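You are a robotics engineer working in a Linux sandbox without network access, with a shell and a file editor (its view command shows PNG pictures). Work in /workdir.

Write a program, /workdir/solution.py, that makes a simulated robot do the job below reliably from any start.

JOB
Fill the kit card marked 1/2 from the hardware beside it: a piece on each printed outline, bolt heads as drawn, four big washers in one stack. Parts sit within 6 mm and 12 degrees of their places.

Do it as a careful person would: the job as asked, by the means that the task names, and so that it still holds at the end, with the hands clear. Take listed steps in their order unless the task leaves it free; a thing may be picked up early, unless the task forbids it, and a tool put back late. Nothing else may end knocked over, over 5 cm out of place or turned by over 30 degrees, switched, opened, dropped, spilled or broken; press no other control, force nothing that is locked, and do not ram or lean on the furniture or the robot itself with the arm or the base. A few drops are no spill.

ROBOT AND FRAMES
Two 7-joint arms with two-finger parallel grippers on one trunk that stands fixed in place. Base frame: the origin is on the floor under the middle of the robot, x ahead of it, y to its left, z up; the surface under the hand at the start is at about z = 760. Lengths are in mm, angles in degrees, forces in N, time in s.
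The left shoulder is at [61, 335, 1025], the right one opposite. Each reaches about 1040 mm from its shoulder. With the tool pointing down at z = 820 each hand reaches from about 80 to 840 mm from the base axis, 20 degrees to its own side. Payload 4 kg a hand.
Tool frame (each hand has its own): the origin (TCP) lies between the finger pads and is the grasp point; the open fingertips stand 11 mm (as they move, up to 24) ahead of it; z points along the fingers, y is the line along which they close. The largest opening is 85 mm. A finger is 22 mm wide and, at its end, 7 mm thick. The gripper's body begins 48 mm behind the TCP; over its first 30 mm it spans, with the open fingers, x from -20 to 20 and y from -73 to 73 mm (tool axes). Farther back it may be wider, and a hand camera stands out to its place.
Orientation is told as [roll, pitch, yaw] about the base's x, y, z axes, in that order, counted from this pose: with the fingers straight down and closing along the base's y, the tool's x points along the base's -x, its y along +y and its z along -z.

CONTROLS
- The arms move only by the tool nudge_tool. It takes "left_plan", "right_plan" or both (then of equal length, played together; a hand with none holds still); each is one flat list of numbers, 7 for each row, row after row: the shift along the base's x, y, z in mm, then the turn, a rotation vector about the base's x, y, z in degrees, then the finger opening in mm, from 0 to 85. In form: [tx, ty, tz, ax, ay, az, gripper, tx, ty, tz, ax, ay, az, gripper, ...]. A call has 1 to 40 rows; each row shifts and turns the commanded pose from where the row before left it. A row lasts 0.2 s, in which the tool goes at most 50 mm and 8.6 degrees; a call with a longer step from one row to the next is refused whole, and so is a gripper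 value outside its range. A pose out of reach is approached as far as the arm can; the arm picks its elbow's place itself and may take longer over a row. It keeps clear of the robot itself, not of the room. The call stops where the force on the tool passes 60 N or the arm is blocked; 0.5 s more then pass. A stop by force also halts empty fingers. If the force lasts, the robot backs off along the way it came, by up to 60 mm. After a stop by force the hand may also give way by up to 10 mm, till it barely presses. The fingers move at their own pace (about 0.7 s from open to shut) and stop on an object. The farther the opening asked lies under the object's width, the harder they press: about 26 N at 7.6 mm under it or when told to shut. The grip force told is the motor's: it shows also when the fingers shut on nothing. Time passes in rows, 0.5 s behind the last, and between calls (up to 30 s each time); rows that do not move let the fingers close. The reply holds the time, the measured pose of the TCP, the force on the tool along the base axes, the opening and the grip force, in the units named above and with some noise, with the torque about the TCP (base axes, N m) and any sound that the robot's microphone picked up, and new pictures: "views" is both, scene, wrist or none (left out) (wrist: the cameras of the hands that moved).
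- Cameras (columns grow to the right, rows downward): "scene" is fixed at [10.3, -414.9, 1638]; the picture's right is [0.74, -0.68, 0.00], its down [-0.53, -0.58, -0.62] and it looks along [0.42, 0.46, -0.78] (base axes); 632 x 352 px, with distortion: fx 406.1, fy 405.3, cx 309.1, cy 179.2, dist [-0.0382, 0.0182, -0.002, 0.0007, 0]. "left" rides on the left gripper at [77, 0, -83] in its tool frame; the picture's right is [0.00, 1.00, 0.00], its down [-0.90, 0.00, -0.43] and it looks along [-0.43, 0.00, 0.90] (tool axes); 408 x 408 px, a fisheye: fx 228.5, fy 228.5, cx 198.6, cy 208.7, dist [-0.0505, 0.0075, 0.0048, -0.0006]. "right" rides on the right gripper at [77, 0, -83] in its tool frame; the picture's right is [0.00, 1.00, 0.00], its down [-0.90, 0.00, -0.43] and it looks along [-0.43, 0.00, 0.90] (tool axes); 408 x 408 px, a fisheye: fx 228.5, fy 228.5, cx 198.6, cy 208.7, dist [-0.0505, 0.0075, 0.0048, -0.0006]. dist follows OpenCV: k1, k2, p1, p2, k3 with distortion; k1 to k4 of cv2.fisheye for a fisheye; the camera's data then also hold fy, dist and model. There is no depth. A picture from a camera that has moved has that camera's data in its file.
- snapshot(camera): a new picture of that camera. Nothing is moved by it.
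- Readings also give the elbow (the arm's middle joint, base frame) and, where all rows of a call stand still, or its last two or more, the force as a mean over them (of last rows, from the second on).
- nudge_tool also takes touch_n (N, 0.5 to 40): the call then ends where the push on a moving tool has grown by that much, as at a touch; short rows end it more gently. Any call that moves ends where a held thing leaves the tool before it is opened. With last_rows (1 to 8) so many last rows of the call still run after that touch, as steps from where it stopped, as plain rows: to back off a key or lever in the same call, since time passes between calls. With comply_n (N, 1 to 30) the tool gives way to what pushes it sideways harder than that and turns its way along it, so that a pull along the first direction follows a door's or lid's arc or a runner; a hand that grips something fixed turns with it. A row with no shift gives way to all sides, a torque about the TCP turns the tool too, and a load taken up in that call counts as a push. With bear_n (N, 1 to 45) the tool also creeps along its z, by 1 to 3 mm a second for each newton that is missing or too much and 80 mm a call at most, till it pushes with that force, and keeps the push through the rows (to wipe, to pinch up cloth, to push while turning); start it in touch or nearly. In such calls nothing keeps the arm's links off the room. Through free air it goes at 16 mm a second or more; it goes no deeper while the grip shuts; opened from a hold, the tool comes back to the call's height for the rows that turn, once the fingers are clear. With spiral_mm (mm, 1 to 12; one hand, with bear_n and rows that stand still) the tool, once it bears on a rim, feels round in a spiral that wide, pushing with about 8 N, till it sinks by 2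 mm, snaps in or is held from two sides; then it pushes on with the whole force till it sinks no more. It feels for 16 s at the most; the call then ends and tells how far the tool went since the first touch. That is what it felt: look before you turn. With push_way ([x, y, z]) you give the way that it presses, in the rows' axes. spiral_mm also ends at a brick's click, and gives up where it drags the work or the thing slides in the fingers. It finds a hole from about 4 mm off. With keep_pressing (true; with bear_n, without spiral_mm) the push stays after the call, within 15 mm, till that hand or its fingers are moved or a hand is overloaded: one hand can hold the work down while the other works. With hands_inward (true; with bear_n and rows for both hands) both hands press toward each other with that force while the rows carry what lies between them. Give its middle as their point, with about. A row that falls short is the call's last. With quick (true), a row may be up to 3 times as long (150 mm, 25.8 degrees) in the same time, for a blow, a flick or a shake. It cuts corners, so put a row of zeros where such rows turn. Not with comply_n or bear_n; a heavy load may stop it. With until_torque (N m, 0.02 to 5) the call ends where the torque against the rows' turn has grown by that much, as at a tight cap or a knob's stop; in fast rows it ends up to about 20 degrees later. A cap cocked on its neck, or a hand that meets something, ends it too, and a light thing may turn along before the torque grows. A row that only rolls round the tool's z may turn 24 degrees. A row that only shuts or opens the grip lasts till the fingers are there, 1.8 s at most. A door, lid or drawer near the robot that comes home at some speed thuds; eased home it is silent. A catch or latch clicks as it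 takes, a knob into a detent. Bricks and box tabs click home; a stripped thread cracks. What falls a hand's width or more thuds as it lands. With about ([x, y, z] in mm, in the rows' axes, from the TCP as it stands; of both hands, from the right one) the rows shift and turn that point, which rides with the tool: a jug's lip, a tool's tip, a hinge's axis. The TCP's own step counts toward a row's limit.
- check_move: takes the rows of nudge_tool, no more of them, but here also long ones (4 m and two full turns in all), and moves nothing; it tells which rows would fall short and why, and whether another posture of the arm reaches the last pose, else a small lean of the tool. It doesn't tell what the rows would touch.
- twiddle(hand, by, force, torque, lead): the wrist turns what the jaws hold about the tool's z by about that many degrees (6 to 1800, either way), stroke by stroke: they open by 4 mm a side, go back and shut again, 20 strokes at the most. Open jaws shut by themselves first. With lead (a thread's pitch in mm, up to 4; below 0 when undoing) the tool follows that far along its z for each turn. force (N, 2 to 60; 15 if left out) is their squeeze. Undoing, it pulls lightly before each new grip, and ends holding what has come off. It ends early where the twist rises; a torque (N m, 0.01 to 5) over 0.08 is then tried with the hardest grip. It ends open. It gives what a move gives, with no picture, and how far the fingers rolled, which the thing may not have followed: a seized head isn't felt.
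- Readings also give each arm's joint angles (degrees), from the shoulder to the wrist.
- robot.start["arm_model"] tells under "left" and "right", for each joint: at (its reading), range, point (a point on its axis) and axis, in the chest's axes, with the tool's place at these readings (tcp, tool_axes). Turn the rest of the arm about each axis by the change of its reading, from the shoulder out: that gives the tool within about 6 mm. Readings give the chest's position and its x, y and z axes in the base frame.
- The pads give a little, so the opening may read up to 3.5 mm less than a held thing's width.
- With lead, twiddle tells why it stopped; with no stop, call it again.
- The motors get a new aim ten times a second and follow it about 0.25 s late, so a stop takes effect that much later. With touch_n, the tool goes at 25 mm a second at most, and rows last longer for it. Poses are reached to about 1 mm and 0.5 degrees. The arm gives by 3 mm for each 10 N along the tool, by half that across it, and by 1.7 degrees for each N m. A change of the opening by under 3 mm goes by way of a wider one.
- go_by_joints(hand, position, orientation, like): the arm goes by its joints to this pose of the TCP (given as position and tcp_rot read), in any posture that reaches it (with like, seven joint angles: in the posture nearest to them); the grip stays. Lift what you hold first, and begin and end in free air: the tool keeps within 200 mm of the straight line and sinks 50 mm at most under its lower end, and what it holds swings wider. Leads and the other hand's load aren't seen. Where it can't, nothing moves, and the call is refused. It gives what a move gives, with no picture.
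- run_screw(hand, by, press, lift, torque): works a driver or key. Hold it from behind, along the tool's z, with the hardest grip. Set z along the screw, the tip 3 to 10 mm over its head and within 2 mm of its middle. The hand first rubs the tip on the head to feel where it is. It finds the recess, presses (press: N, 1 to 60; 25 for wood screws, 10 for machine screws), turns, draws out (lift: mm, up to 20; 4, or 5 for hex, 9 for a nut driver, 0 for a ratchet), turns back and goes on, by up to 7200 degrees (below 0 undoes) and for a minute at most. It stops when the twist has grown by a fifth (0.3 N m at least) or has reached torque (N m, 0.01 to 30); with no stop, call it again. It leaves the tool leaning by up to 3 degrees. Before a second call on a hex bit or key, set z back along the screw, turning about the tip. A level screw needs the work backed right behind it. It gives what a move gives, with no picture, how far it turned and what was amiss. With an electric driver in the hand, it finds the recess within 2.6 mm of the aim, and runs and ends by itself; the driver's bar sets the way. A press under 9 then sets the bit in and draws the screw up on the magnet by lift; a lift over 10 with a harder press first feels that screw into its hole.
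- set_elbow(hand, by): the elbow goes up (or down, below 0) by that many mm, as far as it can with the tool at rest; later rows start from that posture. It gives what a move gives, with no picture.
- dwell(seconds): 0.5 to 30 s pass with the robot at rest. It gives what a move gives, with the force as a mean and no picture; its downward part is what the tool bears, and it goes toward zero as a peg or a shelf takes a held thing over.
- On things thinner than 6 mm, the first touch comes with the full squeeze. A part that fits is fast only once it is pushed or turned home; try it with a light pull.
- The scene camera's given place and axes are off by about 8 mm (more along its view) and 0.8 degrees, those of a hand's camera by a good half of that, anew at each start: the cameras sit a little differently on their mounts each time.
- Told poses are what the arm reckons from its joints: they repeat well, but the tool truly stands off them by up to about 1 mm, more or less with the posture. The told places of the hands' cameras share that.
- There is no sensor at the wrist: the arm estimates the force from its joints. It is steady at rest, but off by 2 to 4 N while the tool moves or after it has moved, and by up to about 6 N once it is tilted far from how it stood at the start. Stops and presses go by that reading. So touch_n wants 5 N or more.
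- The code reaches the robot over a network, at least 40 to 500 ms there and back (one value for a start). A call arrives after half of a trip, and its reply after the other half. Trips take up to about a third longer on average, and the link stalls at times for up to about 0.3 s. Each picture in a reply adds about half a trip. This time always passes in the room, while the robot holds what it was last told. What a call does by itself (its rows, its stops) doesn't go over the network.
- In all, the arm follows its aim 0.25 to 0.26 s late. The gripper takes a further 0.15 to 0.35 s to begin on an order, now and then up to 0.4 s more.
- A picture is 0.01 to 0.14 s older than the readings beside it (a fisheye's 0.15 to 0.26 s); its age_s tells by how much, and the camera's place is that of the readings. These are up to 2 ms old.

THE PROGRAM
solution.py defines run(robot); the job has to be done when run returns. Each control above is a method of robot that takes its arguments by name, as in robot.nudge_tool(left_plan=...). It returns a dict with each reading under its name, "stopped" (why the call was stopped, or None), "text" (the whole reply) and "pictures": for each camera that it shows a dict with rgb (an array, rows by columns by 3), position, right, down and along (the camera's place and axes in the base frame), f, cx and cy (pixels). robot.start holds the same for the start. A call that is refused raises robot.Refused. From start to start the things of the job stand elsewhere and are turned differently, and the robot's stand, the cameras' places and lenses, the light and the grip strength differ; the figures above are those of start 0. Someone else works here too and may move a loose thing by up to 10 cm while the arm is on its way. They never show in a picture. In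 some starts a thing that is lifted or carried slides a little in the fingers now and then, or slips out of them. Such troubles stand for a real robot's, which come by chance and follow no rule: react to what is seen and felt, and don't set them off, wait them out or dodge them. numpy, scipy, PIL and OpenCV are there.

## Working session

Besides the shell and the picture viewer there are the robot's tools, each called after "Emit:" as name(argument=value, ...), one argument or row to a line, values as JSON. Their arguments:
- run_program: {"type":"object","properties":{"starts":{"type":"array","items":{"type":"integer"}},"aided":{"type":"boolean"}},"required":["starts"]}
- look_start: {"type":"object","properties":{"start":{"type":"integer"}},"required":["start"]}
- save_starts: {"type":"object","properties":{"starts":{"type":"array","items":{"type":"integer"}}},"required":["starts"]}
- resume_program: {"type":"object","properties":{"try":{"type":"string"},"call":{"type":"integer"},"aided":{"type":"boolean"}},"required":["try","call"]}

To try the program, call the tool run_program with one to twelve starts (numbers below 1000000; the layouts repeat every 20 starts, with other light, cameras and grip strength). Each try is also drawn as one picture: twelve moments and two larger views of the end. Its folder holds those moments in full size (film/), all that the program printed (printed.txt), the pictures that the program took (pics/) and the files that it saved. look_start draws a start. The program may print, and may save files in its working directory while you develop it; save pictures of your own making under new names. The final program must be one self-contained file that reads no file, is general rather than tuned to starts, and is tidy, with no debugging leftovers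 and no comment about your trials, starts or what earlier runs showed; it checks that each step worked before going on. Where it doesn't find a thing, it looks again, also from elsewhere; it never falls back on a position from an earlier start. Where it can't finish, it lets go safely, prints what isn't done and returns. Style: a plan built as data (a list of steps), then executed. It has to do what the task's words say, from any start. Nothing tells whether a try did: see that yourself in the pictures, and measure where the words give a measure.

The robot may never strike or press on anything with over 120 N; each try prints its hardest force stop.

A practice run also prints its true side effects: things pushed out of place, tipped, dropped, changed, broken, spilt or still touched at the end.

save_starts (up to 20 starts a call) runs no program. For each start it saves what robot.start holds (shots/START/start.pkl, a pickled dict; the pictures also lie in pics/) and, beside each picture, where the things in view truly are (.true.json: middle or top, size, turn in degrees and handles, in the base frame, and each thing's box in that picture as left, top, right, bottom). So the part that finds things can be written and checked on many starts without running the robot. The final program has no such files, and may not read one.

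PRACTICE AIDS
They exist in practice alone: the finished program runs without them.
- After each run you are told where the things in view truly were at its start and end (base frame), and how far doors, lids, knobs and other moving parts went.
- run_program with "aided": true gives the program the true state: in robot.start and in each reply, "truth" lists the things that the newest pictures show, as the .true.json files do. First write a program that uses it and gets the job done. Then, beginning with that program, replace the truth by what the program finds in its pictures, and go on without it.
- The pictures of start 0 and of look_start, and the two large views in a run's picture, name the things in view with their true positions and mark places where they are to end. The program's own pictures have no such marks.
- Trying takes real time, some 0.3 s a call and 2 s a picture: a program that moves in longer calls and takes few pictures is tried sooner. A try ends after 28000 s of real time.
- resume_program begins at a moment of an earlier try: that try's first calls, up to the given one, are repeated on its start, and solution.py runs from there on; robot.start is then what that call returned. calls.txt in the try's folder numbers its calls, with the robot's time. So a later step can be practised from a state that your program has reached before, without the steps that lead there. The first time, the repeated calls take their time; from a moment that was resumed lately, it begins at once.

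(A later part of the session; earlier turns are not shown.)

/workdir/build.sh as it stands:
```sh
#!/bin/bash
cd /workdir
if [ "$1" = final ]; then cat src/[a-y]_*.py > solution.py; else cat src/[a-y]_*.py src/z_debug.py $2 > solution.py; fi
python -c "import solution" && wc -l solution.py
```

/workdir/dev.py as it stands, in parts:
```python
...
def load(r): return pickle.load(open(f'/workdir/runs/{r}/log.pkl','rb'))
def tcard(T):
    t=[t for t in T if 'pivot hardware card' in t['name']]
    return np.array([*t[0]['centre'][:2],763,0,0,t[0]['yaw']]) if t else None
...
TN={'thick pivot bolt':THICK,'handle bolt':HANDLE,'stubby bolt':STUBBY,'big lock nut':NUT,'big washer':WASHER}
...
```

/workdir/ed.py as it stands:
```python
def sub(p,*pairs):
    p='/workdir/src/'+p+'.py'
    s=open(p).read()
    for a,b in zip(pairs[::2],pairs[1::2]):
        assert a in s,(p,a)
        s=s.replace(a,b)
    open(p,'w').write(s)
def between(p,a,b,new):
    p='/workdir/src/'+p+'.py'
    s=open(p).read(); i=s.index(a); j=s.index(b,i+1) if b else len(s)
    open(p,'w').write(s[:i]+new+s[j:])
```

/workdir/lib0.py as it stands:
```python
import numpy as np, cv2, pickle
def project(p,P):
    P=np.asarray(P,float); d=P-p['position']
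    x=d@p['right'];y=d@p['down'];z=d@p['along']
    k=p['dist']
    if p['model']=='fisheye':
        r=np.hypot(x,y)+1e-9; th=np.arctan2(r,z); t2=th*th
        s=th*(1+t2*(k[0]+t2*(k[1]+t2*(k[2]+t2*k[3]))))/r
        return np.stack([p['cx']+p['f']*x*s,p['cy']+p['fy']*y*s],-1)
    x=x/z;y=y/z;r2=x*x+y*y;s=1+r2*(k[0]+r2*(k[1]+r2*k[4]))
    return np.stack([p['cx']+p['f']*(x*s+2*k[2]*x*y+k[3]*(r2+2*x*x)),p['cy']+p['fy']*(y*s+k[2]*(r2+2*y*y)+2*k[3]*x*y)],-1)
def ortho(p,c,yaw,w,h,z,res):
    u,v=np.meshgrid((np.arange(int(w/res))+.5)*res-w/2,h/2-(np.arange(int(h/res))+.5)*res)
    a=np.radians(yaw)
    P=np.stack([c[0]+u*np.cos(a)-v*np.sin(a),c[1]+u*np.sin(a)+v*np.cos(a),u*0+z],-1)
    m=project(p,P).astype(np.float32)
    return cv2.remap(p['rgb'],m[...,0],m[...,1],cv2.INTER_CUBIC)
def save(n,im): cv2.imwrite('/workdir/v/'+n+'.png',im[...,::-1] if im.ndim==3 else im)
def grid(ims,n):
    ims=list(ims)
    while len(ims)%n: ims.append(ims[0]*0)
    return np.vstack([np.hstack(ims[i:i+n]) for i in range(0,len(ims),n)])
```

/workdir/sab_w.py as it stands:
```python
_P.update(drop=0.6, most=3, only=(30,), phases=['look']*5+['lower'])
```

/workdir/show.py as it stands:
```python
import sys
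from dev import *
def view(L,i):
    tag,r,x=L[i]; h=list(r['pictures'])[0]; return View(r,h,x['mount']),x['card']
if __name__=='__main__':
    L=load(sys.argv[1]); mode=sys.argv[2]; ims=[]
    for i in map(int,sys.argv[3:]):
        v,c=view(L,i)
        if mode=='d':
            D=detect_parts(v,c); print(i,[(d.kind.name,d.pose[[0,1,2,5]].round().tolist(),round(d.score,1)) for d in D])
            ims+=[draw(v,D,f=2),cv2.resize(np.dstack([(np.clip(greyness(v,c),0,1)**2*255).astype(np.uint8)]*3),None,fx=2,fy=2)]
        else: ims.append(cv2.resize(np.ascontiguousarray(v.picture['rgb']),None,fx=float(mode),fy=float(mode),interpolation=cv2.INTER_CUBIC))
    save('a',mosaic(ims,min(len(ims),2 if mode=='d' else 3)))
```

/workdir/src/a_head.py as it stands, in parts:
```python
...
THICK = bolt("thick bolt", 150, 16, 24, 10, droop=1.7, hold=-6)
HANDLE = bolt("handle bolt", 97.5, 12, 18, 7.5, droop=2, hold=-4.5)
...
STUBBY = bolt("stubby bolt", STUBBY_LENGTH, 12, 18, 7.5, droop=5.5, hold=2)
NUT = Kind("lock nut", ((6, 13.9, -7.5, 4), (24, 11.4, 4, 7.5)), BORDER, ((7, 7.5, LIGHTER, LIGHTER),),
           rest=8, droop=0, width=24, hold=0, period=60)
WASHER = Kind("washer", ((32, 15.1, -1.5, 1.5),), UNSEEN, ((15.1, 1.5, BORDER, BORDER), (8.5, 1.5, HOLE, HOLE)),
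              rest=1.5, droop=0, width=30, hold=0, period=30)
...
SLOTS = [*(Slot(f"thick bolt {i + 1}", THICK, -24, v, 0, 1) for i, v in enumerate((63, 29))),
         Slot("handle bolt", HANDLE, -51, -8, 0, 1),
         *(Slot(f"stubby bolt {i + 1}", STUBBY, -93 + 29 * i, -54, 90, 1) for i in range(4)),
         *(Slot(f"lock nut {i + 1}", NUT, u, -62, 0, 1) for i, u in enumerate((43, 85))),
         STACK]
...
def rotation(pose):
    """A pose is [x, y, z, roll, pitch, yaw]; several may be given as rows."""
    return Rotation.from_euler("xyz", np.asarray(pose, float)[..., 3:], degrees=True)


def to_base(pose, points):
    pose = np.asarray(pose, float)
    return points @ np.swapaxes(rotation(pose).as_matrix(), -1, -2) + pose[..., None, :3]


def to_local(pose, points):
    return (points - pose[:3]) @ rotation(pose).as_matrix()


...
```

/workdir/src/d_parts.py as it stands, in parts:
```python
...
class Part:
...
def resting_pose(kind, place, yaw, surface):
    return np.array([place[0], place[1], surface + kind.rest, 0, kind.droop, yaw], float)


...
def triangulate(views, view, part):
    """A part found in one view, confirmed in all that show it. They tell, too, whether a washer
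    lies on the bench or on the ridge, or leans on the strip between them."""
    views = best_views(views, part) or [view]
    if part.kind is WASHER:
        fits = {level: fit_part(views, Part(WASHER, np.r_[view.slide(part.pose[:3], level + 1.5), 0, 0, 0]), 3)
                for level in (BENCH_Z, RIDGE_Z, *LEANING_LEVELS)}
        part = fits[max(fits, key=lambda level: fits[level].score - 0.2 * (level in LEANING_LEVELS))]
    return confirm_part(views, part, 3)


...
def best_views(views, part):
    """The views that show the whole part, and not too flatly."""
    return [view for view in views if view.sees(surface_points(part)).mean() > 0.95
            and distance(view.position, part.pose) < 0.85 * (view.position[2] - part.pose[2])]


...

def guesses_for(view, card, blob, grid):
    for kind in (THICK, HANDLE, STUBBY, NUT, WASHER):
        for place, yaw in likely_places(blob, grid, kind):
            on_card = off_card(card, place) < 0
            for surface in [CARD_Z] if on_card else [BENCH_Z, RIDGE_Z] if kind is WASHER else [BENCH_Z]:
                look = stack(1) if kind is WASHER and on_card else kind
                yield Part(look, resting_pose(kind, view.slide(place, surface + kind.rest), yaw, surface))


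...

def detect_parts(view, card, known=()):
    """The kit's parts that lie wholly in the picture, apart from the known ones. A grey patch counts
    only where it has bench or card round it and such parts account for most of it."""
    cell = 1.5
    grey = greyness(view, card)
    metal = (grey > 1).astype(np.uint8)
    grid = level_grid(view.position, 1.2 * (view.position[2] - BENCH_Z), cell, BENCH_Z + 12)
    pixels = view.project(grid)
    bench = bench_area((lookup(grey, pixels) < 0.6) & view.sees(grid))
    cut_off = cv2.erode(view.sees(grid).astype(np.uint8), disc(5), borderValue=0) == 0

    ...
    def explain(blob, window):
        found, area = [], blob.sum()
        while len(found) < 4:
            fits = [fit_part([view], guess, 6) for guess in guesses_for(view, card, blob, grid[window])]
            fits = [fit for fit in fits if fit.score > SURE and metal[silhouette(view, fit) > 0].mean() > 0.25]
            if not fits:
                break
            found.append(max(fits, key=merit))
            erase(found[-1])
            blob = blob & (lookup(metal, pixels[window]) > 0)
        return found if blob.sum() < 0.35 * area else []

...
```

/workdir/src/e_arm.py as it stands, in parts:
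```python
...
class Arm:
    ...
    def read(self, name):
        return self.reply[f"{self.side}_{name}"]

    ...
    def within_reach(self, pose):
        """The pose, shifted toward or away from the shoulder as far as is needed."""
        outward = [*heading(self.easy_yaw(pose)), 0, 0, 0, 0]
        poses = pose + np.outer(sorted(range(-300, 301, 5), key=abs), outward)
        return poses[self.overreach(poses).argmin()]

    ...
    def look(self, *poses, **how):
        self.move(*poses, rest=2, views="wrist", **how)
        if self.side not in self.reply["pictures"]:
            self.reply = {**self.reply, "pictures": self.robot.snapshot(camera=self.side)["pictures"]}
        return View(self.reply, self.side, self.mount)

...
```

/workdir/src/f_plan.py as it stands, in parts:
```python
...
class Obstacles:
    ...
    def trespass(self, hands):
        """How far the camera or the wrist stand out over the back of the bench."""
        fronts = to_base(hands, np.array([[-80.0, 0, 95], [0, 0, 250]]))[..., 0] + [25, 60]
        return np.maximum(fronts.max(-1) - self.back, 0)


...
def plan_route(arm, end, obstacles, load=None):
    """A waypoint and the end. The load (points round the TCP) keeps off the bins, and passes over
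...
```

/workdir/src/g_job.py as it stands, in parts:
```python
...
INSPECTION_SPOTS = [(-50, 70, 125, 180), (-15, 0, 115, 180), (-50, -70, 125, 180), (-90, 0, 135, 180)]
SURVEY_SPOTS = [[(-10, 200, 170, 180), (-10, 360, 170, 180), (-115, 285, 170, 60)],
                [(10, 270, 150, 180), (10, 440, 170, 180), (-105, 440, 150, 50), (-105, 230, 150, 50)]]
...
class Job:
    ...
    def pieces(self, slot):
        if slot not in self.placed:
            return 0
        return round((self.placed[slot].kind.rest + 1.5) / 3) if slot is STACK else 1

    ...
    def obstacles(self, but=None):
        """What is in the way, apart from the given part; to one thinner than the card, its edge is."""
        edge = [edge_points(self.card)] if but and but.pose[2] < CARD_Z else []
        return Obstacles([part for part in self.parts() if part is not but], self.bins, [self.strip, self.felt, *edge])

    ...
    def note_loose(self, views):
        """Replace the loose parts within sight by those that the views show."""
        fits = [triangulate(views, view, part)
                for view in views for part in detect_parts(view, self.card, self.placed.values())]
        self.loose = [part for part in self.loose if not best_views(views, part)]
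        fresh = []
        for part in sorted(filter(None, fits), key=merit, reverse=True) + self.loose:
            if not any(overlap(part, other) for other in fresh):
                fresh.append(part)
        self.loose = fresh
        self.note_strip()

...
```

```bash
cd /workdir && python - <<'E'
from ed import sub, between
sub('d_parts','''    views = best_views(views, part) or [view]
    if part.kind is WASHER:''','''    views = best_views(views, part)
    if not views:
        return None
    if part.kind is WASHER:''','''def guesses_for(view, card, blob, grid):
    for kind in (THICK, HANDLE, STUBBY, NUT, WASHER):''','''def guesses_for(view, card, kinds, blob, grid):
    for kind in kinds:''','guesses_for(view, card, blob, grid[window])','guesses_for(view, card, kinds, blob, grid[window])',
'''def detect_parts(view, card, known=()):
    """The kit's parts that lie wholly in the picture, apart from the known ones. A grey patch counts
    only where it has bench or card round it and such parts account for most of it."""''','''def detect_parts(view, card, kinds, known):
    """Parts of these kinds that lie wholly in the picture, apart from the known ones. A grey patch
    counts only where it has bench or card round it and such parts account for most of it."""''')
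sub('g_job','''        fits = [triangulate(views, view, part)
                for view in views for part in detect_parts(view, self.card, self.placed.values())]
''','''        lacking = dict.fromkeys(slot.kind for slot in SLOTS if self.pieces(slot) < slot.pieces)
        fits = [triangulate(views, view, part)
                for view in views for part in detect_parts(view, self.card, lacking, self.placed.values())]
''')
s=open('show.py').read().replace('detect_parts(v,c)','detect_parts(v,c,list(TN.values()),())'); open('show.py','w').write(s)
E
python - <<'E'
from dev import *
from show import view
import re,collections
S=collections.defaultdict(list)
for d in sorted(glob.glob('runs/01[0-3]*')):
    T=open(d+'/out.txt').read().split('\n'); tag=''
    for l in T:
        if l[:1].isdigit(): tag=l.split()[1].split('/')[0]
        m=re.match(r'\s+confirm_part ([a-z ]+)\[.*\]:([\d.]+)',l)
        if m and tag in('transfer','improve'): S[tag,m[1]].append(float(m[2]))
for k in sorted(S): print(k,len(S[k]),np.round(np.sort(S[k])[:5],2).tolist(),np.median(S[k]))
# coverage
L=load('013_start21'); v0,_=view(L,55); r=L[55][1]; h0=np.r_[r['right_position'],r['right_tcp_rot']]
def at(spot):
    h=np.array([spot[0],spot[1],760+spot[2],0,0,spot[3]],float); v=copy.copy(v0)
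    v.position=to_base(h,to_local(h0,v0.position)[None])[0]; v.axes=rotation(h).as_matrix()@rotation(h0).as_matrix().T@v0.axes; return v
sets=[[at(s) for s in S] for S in (*SURVEY_SPOTS,INSPECTION_SPOTS)]
for x in range(260,-241,-25):
    print('%5d'%x,' '.join(''.join(c if best_views(V,Part(STUBBY,resting_pose(STUBBY,(x,y),0,760))) else '.' for c,V in zip('12i',sets)) for y in range(0,601,25)))
E
```

```text
('improve', 'handle bolt') 25 [2.08, 2.09, 2.18, 2.18, 2.24] 2.42
('improve', 'lock nut') 80 [1.78, 1.83, 1.83, 1.83, 1.85] 2.07
('improve', 'stubby bolt') 270 [1.59, 2.14, 2.22, 2.23, 2.23] 2.55
('improve', 'thick bolt') 75 [2.06, 2.08, 2.08, 2.1, 2.13] 2.37
('transfer', 'handle bolt') 25 [2.36, 2.46, 2.5, 2.54, 2.55] 2.67
('transfer', 'lock nut') 61 [1.95, 2.02, 2.03, 2.2, 2.26] 2.67
('transfer', 'stubby bolt') 112 [2.3, 2.41, 2.5, 2.5, 2.5] 2.69
('transfer', 'thick bolt') 50 [2.42, 2.51, 2.53, 2.56, 2.56] 2.8049999999999997
('transfer', 'washer') 102 [2.24, 2.29, 2.53, 2.61, 2.72] 3.23
  260 ... ... ... ... ... ... ... ... ... ... ... ... ... ... ... ... ... ... ... ... ... ... ... ... ...
  235 ... ... ... ... ... ... ... ... ... ... ... ... ... ... ... ... ... ... ... ... ... ... ... ... ...
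  210 ... ... ... ... ... ... ... ... ... ... ... ... .2. ... ... ... ... ... ... ... ... ... ... .2. .2.
  185 ... ... 1.. 1.. ... .2. .2. .2. 12. 1.. 1.. .2. 12. 12. 12. .2. .2. .2. .2. 12. 12. 12. .2. .2. .2.
  160 ... 1.. 1.. 1.. 12. 12. 12. 12. 12. 12. 12. 12. 12. 12. 12. 12. 12. 12. 12. 12. 12. 12. .2. .2. .2.
  135 ..i 1.i 1.i 1.i 12i 12i 12. 12. 12. 12. 12. 12. 12. 12. 12. 12. 12. 12. 12. 12. 12. 12. 12. .2. .2.
  110 1.i 1.i 1.i 1.i 12i 12i 12i 12i 12i 12. 12. 12. 12. 12. 12. 12. 12. 12. 12. 12. 12. 12. 12. .2. .2.
   85 1.i 1.i 1.i 1.i 12i 12i 12i 12i 12i 12i 12. 12. 12. 12. 12. 12. 12. 12. 12. 12. 12. 12. 12. .2. .2.
   60 1.i 1.i 1.i 1.i 12i 12i 12i 12i 12i 12i 12. 12. 12. 12. 12. 12. 12. 12. 12. 12. 12. 12. 12. .2. .2.
   35 1.i 1.i 1.i 1.i 12i 12i 12i 12i 12i 12i 12. 12. 12. 12. 12. 12. 12. 12. 12. 12. 12. 12. 12. .2. .2.
   10 ..i 1.i 1.i 1.i 12i 12i 12i 12i 12i 12i 12. 12. 12. 12. 12. 12. 12. 12. 12. 12. 12. 12. 12. .2. .2.
  -15 ..i 1.i 12i 12i 12i 12i 12i 12i 12i 12i 12. 12. 12. 12. 12. 12. 12. 12. 12. 12. 12. 12. .2. .2. .2.
  -40 ..i 12i 12i 12i 12i 12i 12i 12i 12i 12. 12. 12. 12. 12. 12. 12. 12. 12. 12. 12. 12. 12. .2. .2. .2.
  -65 ..i .2i 12i 12i 12i 12i 12i 12i 12i 12. 12. 12. 12. 12. 12. 12. 12. 12. 12. 12. 12. .2. .2. ... ...
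  -90 .2i .2i 12i 12i 12i 12i 12i 12. 12. 12. 12. 12. 12. 12. 12. 12. 12. 12. 12. .2. .2. .2. .2. ... ...
 -115 .2i .2i .2i 12i 12i 12i 12. 12. 12. 12. 12. 12. 12. 12. 12. 12. 12. 12. 12. .2. .2. .2. .2. ... ...
 -140 ..i .2i .2i .2i 12i 12. 12. 12. 12. 12. 12. 12. 12. 12. 12. 12. 12. .2. .2. .2. .2. .2. .2. ... ...
 -165 ..i ..i .2i .2i 12. 12. 12. 12. 12. 12. 12. 12. 12. 12. 12. 12. 12. .2. .2. .2. .2. .2. .2. ... ...
 -190 ..i ... ... ... .2. 12. 12. 12. 12. 12. 12. 12. 12. 12. 12. 12. 12. .2. .2. .2. .2. .2. .2. ... ...
 -215 ... ... ... ... .2. .2. 12. 12. 12. 12. 12. 12. 12. 12. 12. 12. 12. .2. .2. .2. .2. .2. .2. ... ...
 -240 ... ... ... ... ... .2. 12. 12. 12. 12. 12. 12. 12. 12. 12. 12. 12. .2. .2. .2. .2. .2. .2. ... ...
```

```bash
cd /workdir && python - <<'E'
from dev import *
import json
out=[]
for s in range(20):
    T=[]
    for f in glob.glob(f'shots/{s}/pics/*.true.json'):
        j=json.load(open(f)); T+= j if isinstance(j,list) else next(v for v in j.values() if isinstance(v,list))
    c=tcard(T); D={t['name']:t for t in T}
    if s==0:
        for n,t in D.items():
            if 'size' in t and max(t['size'])>60: print(n,np.array(t['centre'])-[c[0],c[1],760],t['size'],t.get('yaw'))
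    out.append([(np.array(D[n]['centre'][:2])-c[:2]).astype(int).tolist() for n in('battery fan',) if n in D]+[c[:2].astype(int).tolist(),int(c[5])])
print(out)
E
python show.py 012_start18 1.5 200 201 202
```

```text
pivot hardware card [0. 0. 1.] [238.0, 200.0, 3.0] -86.0
thick pivot bolt [-34. 237.  10.] [150.0, 28.0, 24.0] -2.0
handle bolt [-37. 373.   8.] [98.0, 21.0, 18.0] -24.0
washer strip [  88. -260.   10.] [200.0, 44.0, 20.0] -91.0
[[[514, -2], -86], [[427, -96], 98], [[387, -52], -94], [[508, -18], -92], [[339, -113], -91], [[561, 22], -93], [[352, 105], -85], [[444, 37], -100], [[340, 9], -94], [[336, -5], -88], [[506, 4], -96], [[456, 38], -84], [[354, 84], -94], [[397, 53], -83], [[443, -45], -98], [[445, -90], -86], [[452, -63], -90], [[403, -95], -93], [[398, -49], -82], [[473, -13], -90]]
```

View /workdir/start0/pics/000_scene.png

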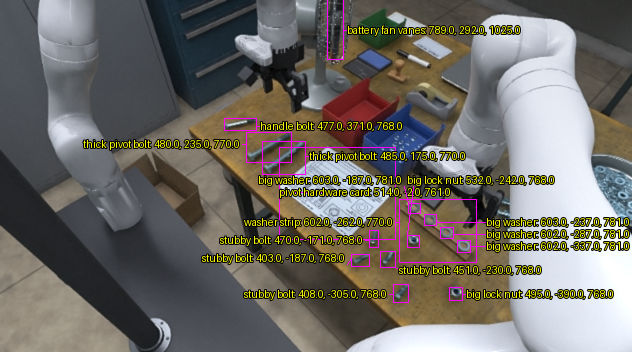

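```bash
cd /workdir && python - <<'E'
from dev import *
L=load('013_start32'); D={t['name']:t for _,r,_ in L for t in r['truth']}; c=tcard(L[0][1]['truth'])
for n,t in D.items():
    if n not in TN and 'small' not in n or 'bin' in n: print(n,np.array(t['centre'])-[c[0],c[1],760],t.get('size'),t.get('yaw'))
o=[]
for d in sorted(glob.glob('runs/01[0-2]*')):
    L=pickle.load(open(d+'/log.pkl','rb')); D={t['name']:t for _,r,_ in L for t in r['truth']}; c=tcard(L[6][1]['truth'])
    o.append([(np.array(D[n]['centre'][:2])-c[:2]).astype(int).tolist() for n in('reject bin',) if n in D])
print(o)
E
```

```text
pivot hardware card [0. 0. 1.] [238.0, 200.0, 3.0] -94.0
battery fan vanes [284. 308. 265.] None None
reject bin [236. 141.  45.] [130.0, 200.0, 90.0] 90.0
battery fan [258. 340. 199.] [268.0, 220.0, 399.0] 40.0
thin long bolt [ 247. -474.   20.] [166.0, 18.0, 16.0] -42.0
washer strip [ 109. -269.   10.] [200.0, 44.0, 20.0] -87.0
[[[263, 121]], [[253, 127]], [[232, 143]], [[251, 138]], [[229, 153]], [[238, 120]], [[263, 121]], [[234, 121]], [[238, 120]], [[246, 138]], [[250, 116]], [[254, 130]], [[234, 137]], [[236, 141]], [[243, 122]], [[247, 120]], [[245, 115]], [[238, 138]], [[237, 120]], [[242, 124]], [[267, 138]]]
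```

```bash
cd /workdir && python - <<'E'
from ed import sub, between
sub('g_job','[(10, 270, 150, 180), (10, 440, 170, 180), (-105, 440, 150, 50)','[(40, 300, 170, 110), (40, 490, 170, 110), (-105, 440, 150, 50)',
'''        return arm.look(*plan_route(arm, arm.within_reach(pose), self.obstacles()), opening=85, exact=False)

    def look_down_on''','''        obstacles = self.obstacles()
        pose[0] -= obstacles.trespass(pose, margin=20)
        return arm.look(*plan_route(arm, arm.within_reach(pose), obstacles), opening=85, exact=False)

    def look_down_on''')
sub('f_plan','def trespass(self, hands):','def trespass(self, hands, margin=0):','np.maximum(fronts.max(-1) - self.back, 0)','np.maximum(fronts.max(-1) + margin - self.back, 0)')
E
./build.sh dev "sabotage.py sab_w.py"
```

```text
1389 solution.py
```

Emit:
run_program(
  starts=[49,50,61,53],
  aided=true,
)

```text
start 49: the program ran to its end; ended at 473 s after 189 calls; force stops 0; side effects: none; picture: runs/018_start49/film.png
truly, at the start (base frame, mm): pivot hardware card middle [336.0, -5.0, 761.0], turned -88.0 degrees; thick pivot bolt middle [341.0, 167.0, 770.0], turned 3.0 degrees; thick pivot bolt middle [330.0, 235.0, 770.0], turned -2.0 degrees; handle bolt middle [365.0, 340.0, 768.0], turned 100.0 degrees; stubby bolt middle [269.0, -170.0, 768.0], turned 0.0 degrees; stubby bolt middle [345.0, -240.0, 768.0], turned -17.0 degrees; stubby bolt middle [248.0, -269.0, 768.0], turned 8.0 degrees; stubby bolt middle [357.0, -187.0, 768.0], turned 8.0 degrees; big lock nut middle [261.0, -363.0, 768.0], turned -178.0 degrees; big lock nut middle [468.0, -436.0, 768.0], turned -103.0 degrees; big washer middle [458.0, -218.0, 781.0], turned -96.0 degrees; big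 washer middle [452.0, -267.0, 781.0], turned -96.0 degrees; big washer middle [447.0, -317.0, 781.0], turned -96.0 degrees; big washer middle [441.0, -367.0, 781.0], turned -96.0 degrees; battery fan vanes middle [639.0, 292.0, 1025.0], turned to 0.0 degrees (shut 0.0, open 180.0); reject bin middle [590.0, 125.0, 805.0], turned 90.0 degrees
truly, at the end (base frame, mm): pivot hardware card middle [336.0, -5.0, 761.0], turned -88.0 degrees; thick pivot bolt middle [401.0, 21.0, 773.0], turned -88.0 degrees; thick pivot bolt middle [363.0, 20.0, 773.0], turned -89.0 degrees; handle bolt middle [327.0, 46.0, 770.0], turned -89.0 degrees; stubby bolt middle [279.0, 86.0, 770.0], turned 1.0 degrees; stubby bolt middle [280.0, 27.0, 770.0], turned 2.0 degrees; stubby bolt middle [283.0, -3.0, 770.0], turned 1.0 degrees; stubby bolt middle [280.0, 56.0, 770.0], turned 2.0 degrees; big lock nut middle [276.0, -51.0, 771.0], turned 152.0 degrees; big lock nut middle [277.0, -94.0, 771.0], turned -88.0 degrees; big washer middle [337.0, -92.0, 764.0], turned -88.0 degrees; big washer middle [337.0, -92.0, 767.0], turned -88.0 degrees; big washer middle [337.0, -92.0, 773.0], turned -88.0 degrees; battery fan vanes middle [639.0, 292.0, 1025.0], turned to 0.0 degrees (shut 0.0, open 180.0); washer strip middle [449.0, -292.0, 770.0], turned -96.0 degrees; battery fan middle [612.0, 324.0, 959.0], turned 40.0 degrees
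truly, parts that move: battery fan vanes turns from 0 (shut) to 180 (open) degrees: 0 at the start, 0 to 0 on the way, 0 at the end
The card is filled.
calls 190 pics 66

start 50: the program ran to its end; ended at 485 s after 189 calls; force stops 0; side effects: none; picture: runs/018_start50/film.png
truly, at the start (base frame, mm): pivot hardware card middle [506.0, 4.0, 761.0], turned -96.0 degrees; thick pivot bolt middle [485.0, 175.0, 770.0], turned 3.0 degrees; thick pivot bolt middle [544.0, 292.0, 770.0], turned -89.0 degrees; handle bolt middle [443.0, 229.0, 768.0], turned 175.0 degrees; stubby bolt middle [432.0, -173.0, 768.0], turned -4.0 degrees; stubby bolt middle [416.0, -243.0, 768.0], turned 3.0 degrees; stubby bolt middle [479.0, -312.0, 768.0], turned 24.0 degrees; stubby bolt middle [498.0, -197.0, 768.0], turned 1.0 degrees; big lock nut middle [499.0, -436.0, 768.0], turned -34.0 degrees; big lock nut middle [498.0, -259.0, 768.0], turned -125.0 degrees; big washer middle [598.0, -202.0, 781.0], turned -85.0 degrees; big washer middle [603.0, -252.0, 781.0], turned -85.0 degrees; big washer middle [607.0, -301.0, 781.0], turned -85.0 degrees; big washer middle [612.0, -351.0, 781.0], turned -85.0 degrees; washer strip middle [605.0, -277.0, 770.0], turned -85.0 degrees; battery fan vanes middle [789.0, 292.0, 1025.0], turned to 0.0 degrees (shut 0.0, open 180.0)
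truly, at the end (base frame, mm): pivot hardware card middle [506.0, 4.0, 761.0], turned -96.0 degrees; thick pivot bolt middle [571.0, 23.0, 773.0], turned -96.0 degrees; thick pivot bolt middle [536.0, 24.0, 773.0], turned -96.0 degrees; handle bolt middle [504.0, 54.0, 770.0], turned -95.0 degrees; stubby bolt middle [462.0, 101.0, 770.0], turned -6.0 degrees; stubby bolt middle [456.0, 43.0, 770.0], turned -6.0 degrees; stubby bolt middle [452.0, 16.0, 770.0], turned -6.0 degrees; stubby bolt middle [458.0, 73.0, 770.0], turned -6.0 degrees; big lock nut middle [436.0, -76.0, 771.0], turned -35.0 degrees; big lock nut middle [440.0, -32.0, 771.0], turned -96.0 degrees; big washer middle [496.0, -82.0, 764.0], turned -96.0 degrees; big washer middle [496.0, -82.0, 767.0], turned -96.0 degrees; big washer middle [496.0, -82.0, 770.0], turned -96.0 degrees; big washer middle [496.0, -82.0, 773.0], turned -96.0 degrees; washer strip middle [605.0, -277.0, 770.0], turned -85.0 degrees; battery fan vanes middle [789.0, 292.0, 1025.0], turned to 0.0 degrees (shut 0.0, open 180.0)
truly, parts that move: battery fan vanes turns from 0 (shut) to 180 (open) degrees: 0 at the start, 0 to 0 on the way, 0 at the end; battery fan speed dial turns from 0 (shut) to 120 (open) degrees: 0 at the start, 0 to 0 on the way, 0 at the end
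The card is filled.
calls 190 pics 66

start 61: the program ran to its end; ended at 502 s after 189 calls; force stops 0; side effects: none; picture: runs/018_start61/film.png
truly, at the start (base frame, mm): pivot hardware card middle [427.0, -96.0, 761.0], turned 98.0 degrees; thick pivot bolt middle [435.0, 75.0, 770.0], turned 3.0 degrees; thick pivot bolt middle [399.0, 173.0, 770.0], turned 19.0 degrees; handle bolt middle [382.0, 296.0, 768.0], turned 171.0 degrees; stubby bolt middle [355.0, -287.0, 768.0], turned -11.0 degrees; stubby bolt middle [365.0, -339.0, 768.0], turned 17.0 degrees; stubby bolt middle [368.0, -392.0, 768.0], turned 16.0 degrees; stubby bolt middle [454.0, -327.0, 768.0], turned 13.0 degrees; big lock nut middle [484.0, -459.0, 768.0], turned -91.0 degrees; big lock nut middle [426.0, -379.0, 768.0], turned 19.0 degrees; big washer middle [545.0, -316.0, 781.0], turned -89.0 degrees; big washer middle [546.0, -366.0, 781.0], turned -89.0 degrees; big washer middle [547.0, -416.0, 781.0], turned -89.0 degrees; big washer middle [548.0, -466.0, 781.0], turned -89.0 degrees; battery fan vanes middle [739.0, 192.0, 1025.0], turned to 0.0 degrees (shut 0.0, open 180.0); reject bin middle [690.0, 25.0, 805.0], turned 90.0 degrees
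truly, at the end (base frame, mm): pivot hardware card middle [427.0, -96.0, 761.0], turned 98.0 degrees; thick pivot bolt middle [405.0, -124.0, 773.0], turned 98.0 degrees; thick pivot bolt middle [367.0, -129.0, 773.0], turned 99.0 degrees; handle bolt middle [442.0, -143.0, 770.0], turned 98.0 degrees; stubby bolt middle [483.0, -94.0, 770.0], turned -172.0 degrees; stubby bolt middle [490.0, -150.0, 770.0], turned -171.0 degrees; stubby bolt middle [494.0, -181.0, 770.0], turned -172.0 degrees; stubby bolt middle [487.0, -123.0, 770.0], turned -172.0 degrees; big lock nut middle [482.0, -45.0, 771.0], turned -82.0 degrees; big lock nut middle [476.0, -3.0, 771.0], turned 39.0 degrees; big washer middle [417.0, -9.0, 764.0], turned -82.0 degrees; big washer middle [416.0, -10.0, 767.0], turned -82.0 degrees; big washer middle [416.0, -10.0, 770.0], turned -81.0 degrees; big washer middle [416.0, -10.0, 773.0], turned -56.0 degrees; washer strip middle [546.0, -391.0, 770.0], turned -89.0 degrees; battery fan vanes middle [739.0, 192.0, 1025.0], turned to 0.0 degrees (shut 0.0, open 180.0)
truly, parts that move: battery fan vanes turns from 0 (shut) to 180 (open) degrees: 0 at the start, 0 to 0 on the way, 0 at the end
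The card is filled.
calls 190 pics 66

start 53: the program ran to its end; ended at 512 s after 199 calls; force stops 0; side effects: none; picture: runs/018_start53/film.png
truly, at the start (base frame, mm): pivot hardware card middle [397.0, 53.0, 761.0], turned -83.0 degrees; thick pivot bolt middle [385.0, 225.0, 770.0], turned 3.0 degrees; thick pivot bolt middle [380.0, 285.0, 770.0], turned -2.0 degrees; handle bolt middle [339.0, 373.0, 768.0], turned 109.0 degrees; stubby bolt middle [320.0, -126.0, 768.0], turned -8.0 degrees; stubby bolt middle [365.0, -196.0, 768.0], turned 11.0 degrees; stubby bolt middle [323.0, -279.0, 768.0], turned -3.0 degrees; stubby bolt middle [396.0, -138.0, 768.0], turned 32.0 degrees; big lock nut middle [411.0, -344.0, 768.0], turned 117.0 degrees; big lock nut middle [332.0, -354.0, 768.0], turned 49.0 degrees; big washer middle [473.0, -127.0, 781.0], turned -88.0 degrees; big washer middle [475.0, -177.0, 781.0], turned -88.0 degrees; big washer middle [476.0, -227.0, 781.0], turned -88.0 degrees; big washer middle [477.0, -277.0, 781.0], turned -88.0 degrees; washer strip middle [475.0, -202.0, 770.0], turned -88.0 degrees; small washer middle [565.0, 54.0, 765.0], turned 145.0 degrees
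truly, at the end (base frame, mm): pivot hardware card middle [397.0, 53.0, 761.0], turned -83.0 degrees; thick pivot bolt middle [456.0, 85.0, 773.0], turned -83.0 degrees; thick pivot bolt middle [421.0, 81.0, 773.0], turned -82.0 degrees; handle bolt middle [382.0, 102.0, 770.0], turned -83.0 degrees; stubby bolt middle [335.0, 108.0, 770.0], turned 7.0 degrees; stubby bolt middle [338.0, 80.0, 770.0], turned 7.0 degrees; stubby bolt middle [342.0, 51.0, 770.0], turned 8.0 degrees; stubby bolt middle [331.0, 138.0, 770.0], turned 7.0 degrees; big lock nut middle [341.0, 2.0, 771.0], turned 98.0 degrees; big lock nut middle [346.0, -41.0, 771.0], turned 37.0 degrees; big washer middle [406.0, -35.0, 764.0], turned -83.0 degrees; big washer middle [406.0, -34.0, 767.0], turned -83.0 degrees; big washer middle [406.0, -34.0, 770.0], turned -83.0 degrees; big washer middle [406.0, -34.0, 773.0], turned -82.0 degrees; washer strip middle [475.0, -202.0, 770.0], turned -88.0 degrees; battery fan vanes middle [689.0, 342.0, 1025.0], turned to 0.0 degrees (shut 0.0, open 180.0)
truly, parts that move: battery fan vanes turns from 0 (shut) to 180 (open) degrees: 0 at the start, 0 to 0 on the way, 0 at the end
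The card is filled.
calls 200 pics 69
```

```bash
cd /workdir && ls && cat build.sh && cat sabotage.py && cat sab_w.py && wc -l src/*
```

```text
aided1.py
build.sh
cal0.py
cardavg.npy
dev.py
dir.npy
ed.py
ev.py
exp1.py
hist.py
lib0.py
mounts.pkl
pics
runs
sab_w.py
sabotage.py
shots
show.py
solution.py
src
src_bak1
start0
survey.py
t_bias.py
t_bin.py
t_bin2.py
t_cal.py
t_card.py
t_d2.py
t_det.py
t_dir.py
t_empty.py
t_fail.py
t_fit.py
t_lev.py
t_moved.py
t_push.py
t_w.py
v
#!/bin/bash
cd /workdir
if [ "$1" = final ]; then cat src/[a-y]_*.py > solution.py; else cat src/[a-y]_*.py src/z_debug.py $2 > solution.py; fi
python -c "import solution" && wc -l solution.py
# fault injection for practice only
_S = {}
_P = dict(drop=0.22, most=3, card=0.0, part=0.0, only=None)
def _state(s):
    if _S.get('spy') is not s:
        _S.clear(); _S.update(spy=s, rng=np.random.default_rng(int(np.asarray(s.start['pictures']['left']['rgb'], np.int64).sum())), n=0, phase=None, stop=False, shifts=0)
    return _S
def _sabotage(s, tag, k):
    S = _state(s); rng = S['rng']; j = _JOB[0]
    h = 'left' if 'left_plan' in k else 'right'
    if h + '_plan' not in k: return k
    if j.card is not None and j.arms[h].calibrated and S['shifts'] < 2 and tag.endswith(('transfer/rise', 'count_stack/rise')) and rng.random() < _P['card']:
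        S['shifts'] += 1; d = heading(rng.uniform(90, 270)) * rng.uniform(20, 100)
        j.set_card(j.card + [*d, 0, 0, 0, rng.uniform(-10, 10)]); print('INJECT card belief', len(_LOG), d.round())
    if tag.endswith('transfer/set_fingers'):
        S['phase'] = rng.choice(_P.get('phases', ['rise', 'look', 'look', 'lower'])) if S['n'] < _P['most'] and rng.random() < _P['drop'] else None
    elif S['phase'] and tag.endswith('transfer/' + S['phase']) and j.arms[h].is_holding() and (_P['only'] is None or any(abs(j.arms[h].read('gripper_width') - w) < 2 for w in _P['only'])):
        rows = np.array(k[h + '_plan']).reshape(-1, 7); w = j.arms[h].read('gripper_width')
        i = int(rng.integers(0, len(rows) - (4 if S['phase'] != 'rise' else 1)))
        rows = np.vstack([rows, np.zeros((4, 7))])[:i + 4]; rows[i:, 6] = w + 6
        rows = np.vstack([rows, [[0, 0, 8, 0, 0, 0, w + 6]] * 3, np.zeros((3, 7))])[-40:]
        print('INJECT drop', len(_LOG), S['phase'], i, 'w', w)
        S.update(phase=None, n=S['n'] + 1, stop=True)
        return {h + '_plan': rows.ravel().tolist(), 'views': 'none'}
    return k
def _after(s, r):
    if _S.get('stop'):
        _S['stop'] = False; return {**r, 'stopped': 'injected: the held thing left'}
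    return r
_transfer = Job.transfer
def transfer(self, arm, part, slot):
    rng = _S['rng']
    if rng.random() < _P['part']:
        d = heading(rng.uniform(0, 360)) * rng.uniform(10, 100); part.pose[:2] += d; print('INJECT part belief', len(_LOG), part.kind.name, d.round())
    return _transfer(self, arm, part, slot)
transfer.__code__ = transfer.__code__.replace(co_name='w')
Job.transfer = transfer
_P.update(drop=0.6, most=3, only=(30,), phases=['look']*5+['lower'])
  166 src/a_head.py
   96 src/b_view.py
  134 src/c_card.py
  310 src/d_parts.py
  124 src/e_arm.py
  103 src/f_plan.py
  355 src/g_job.py
   63 src/z_debug.py
 1351 total
```

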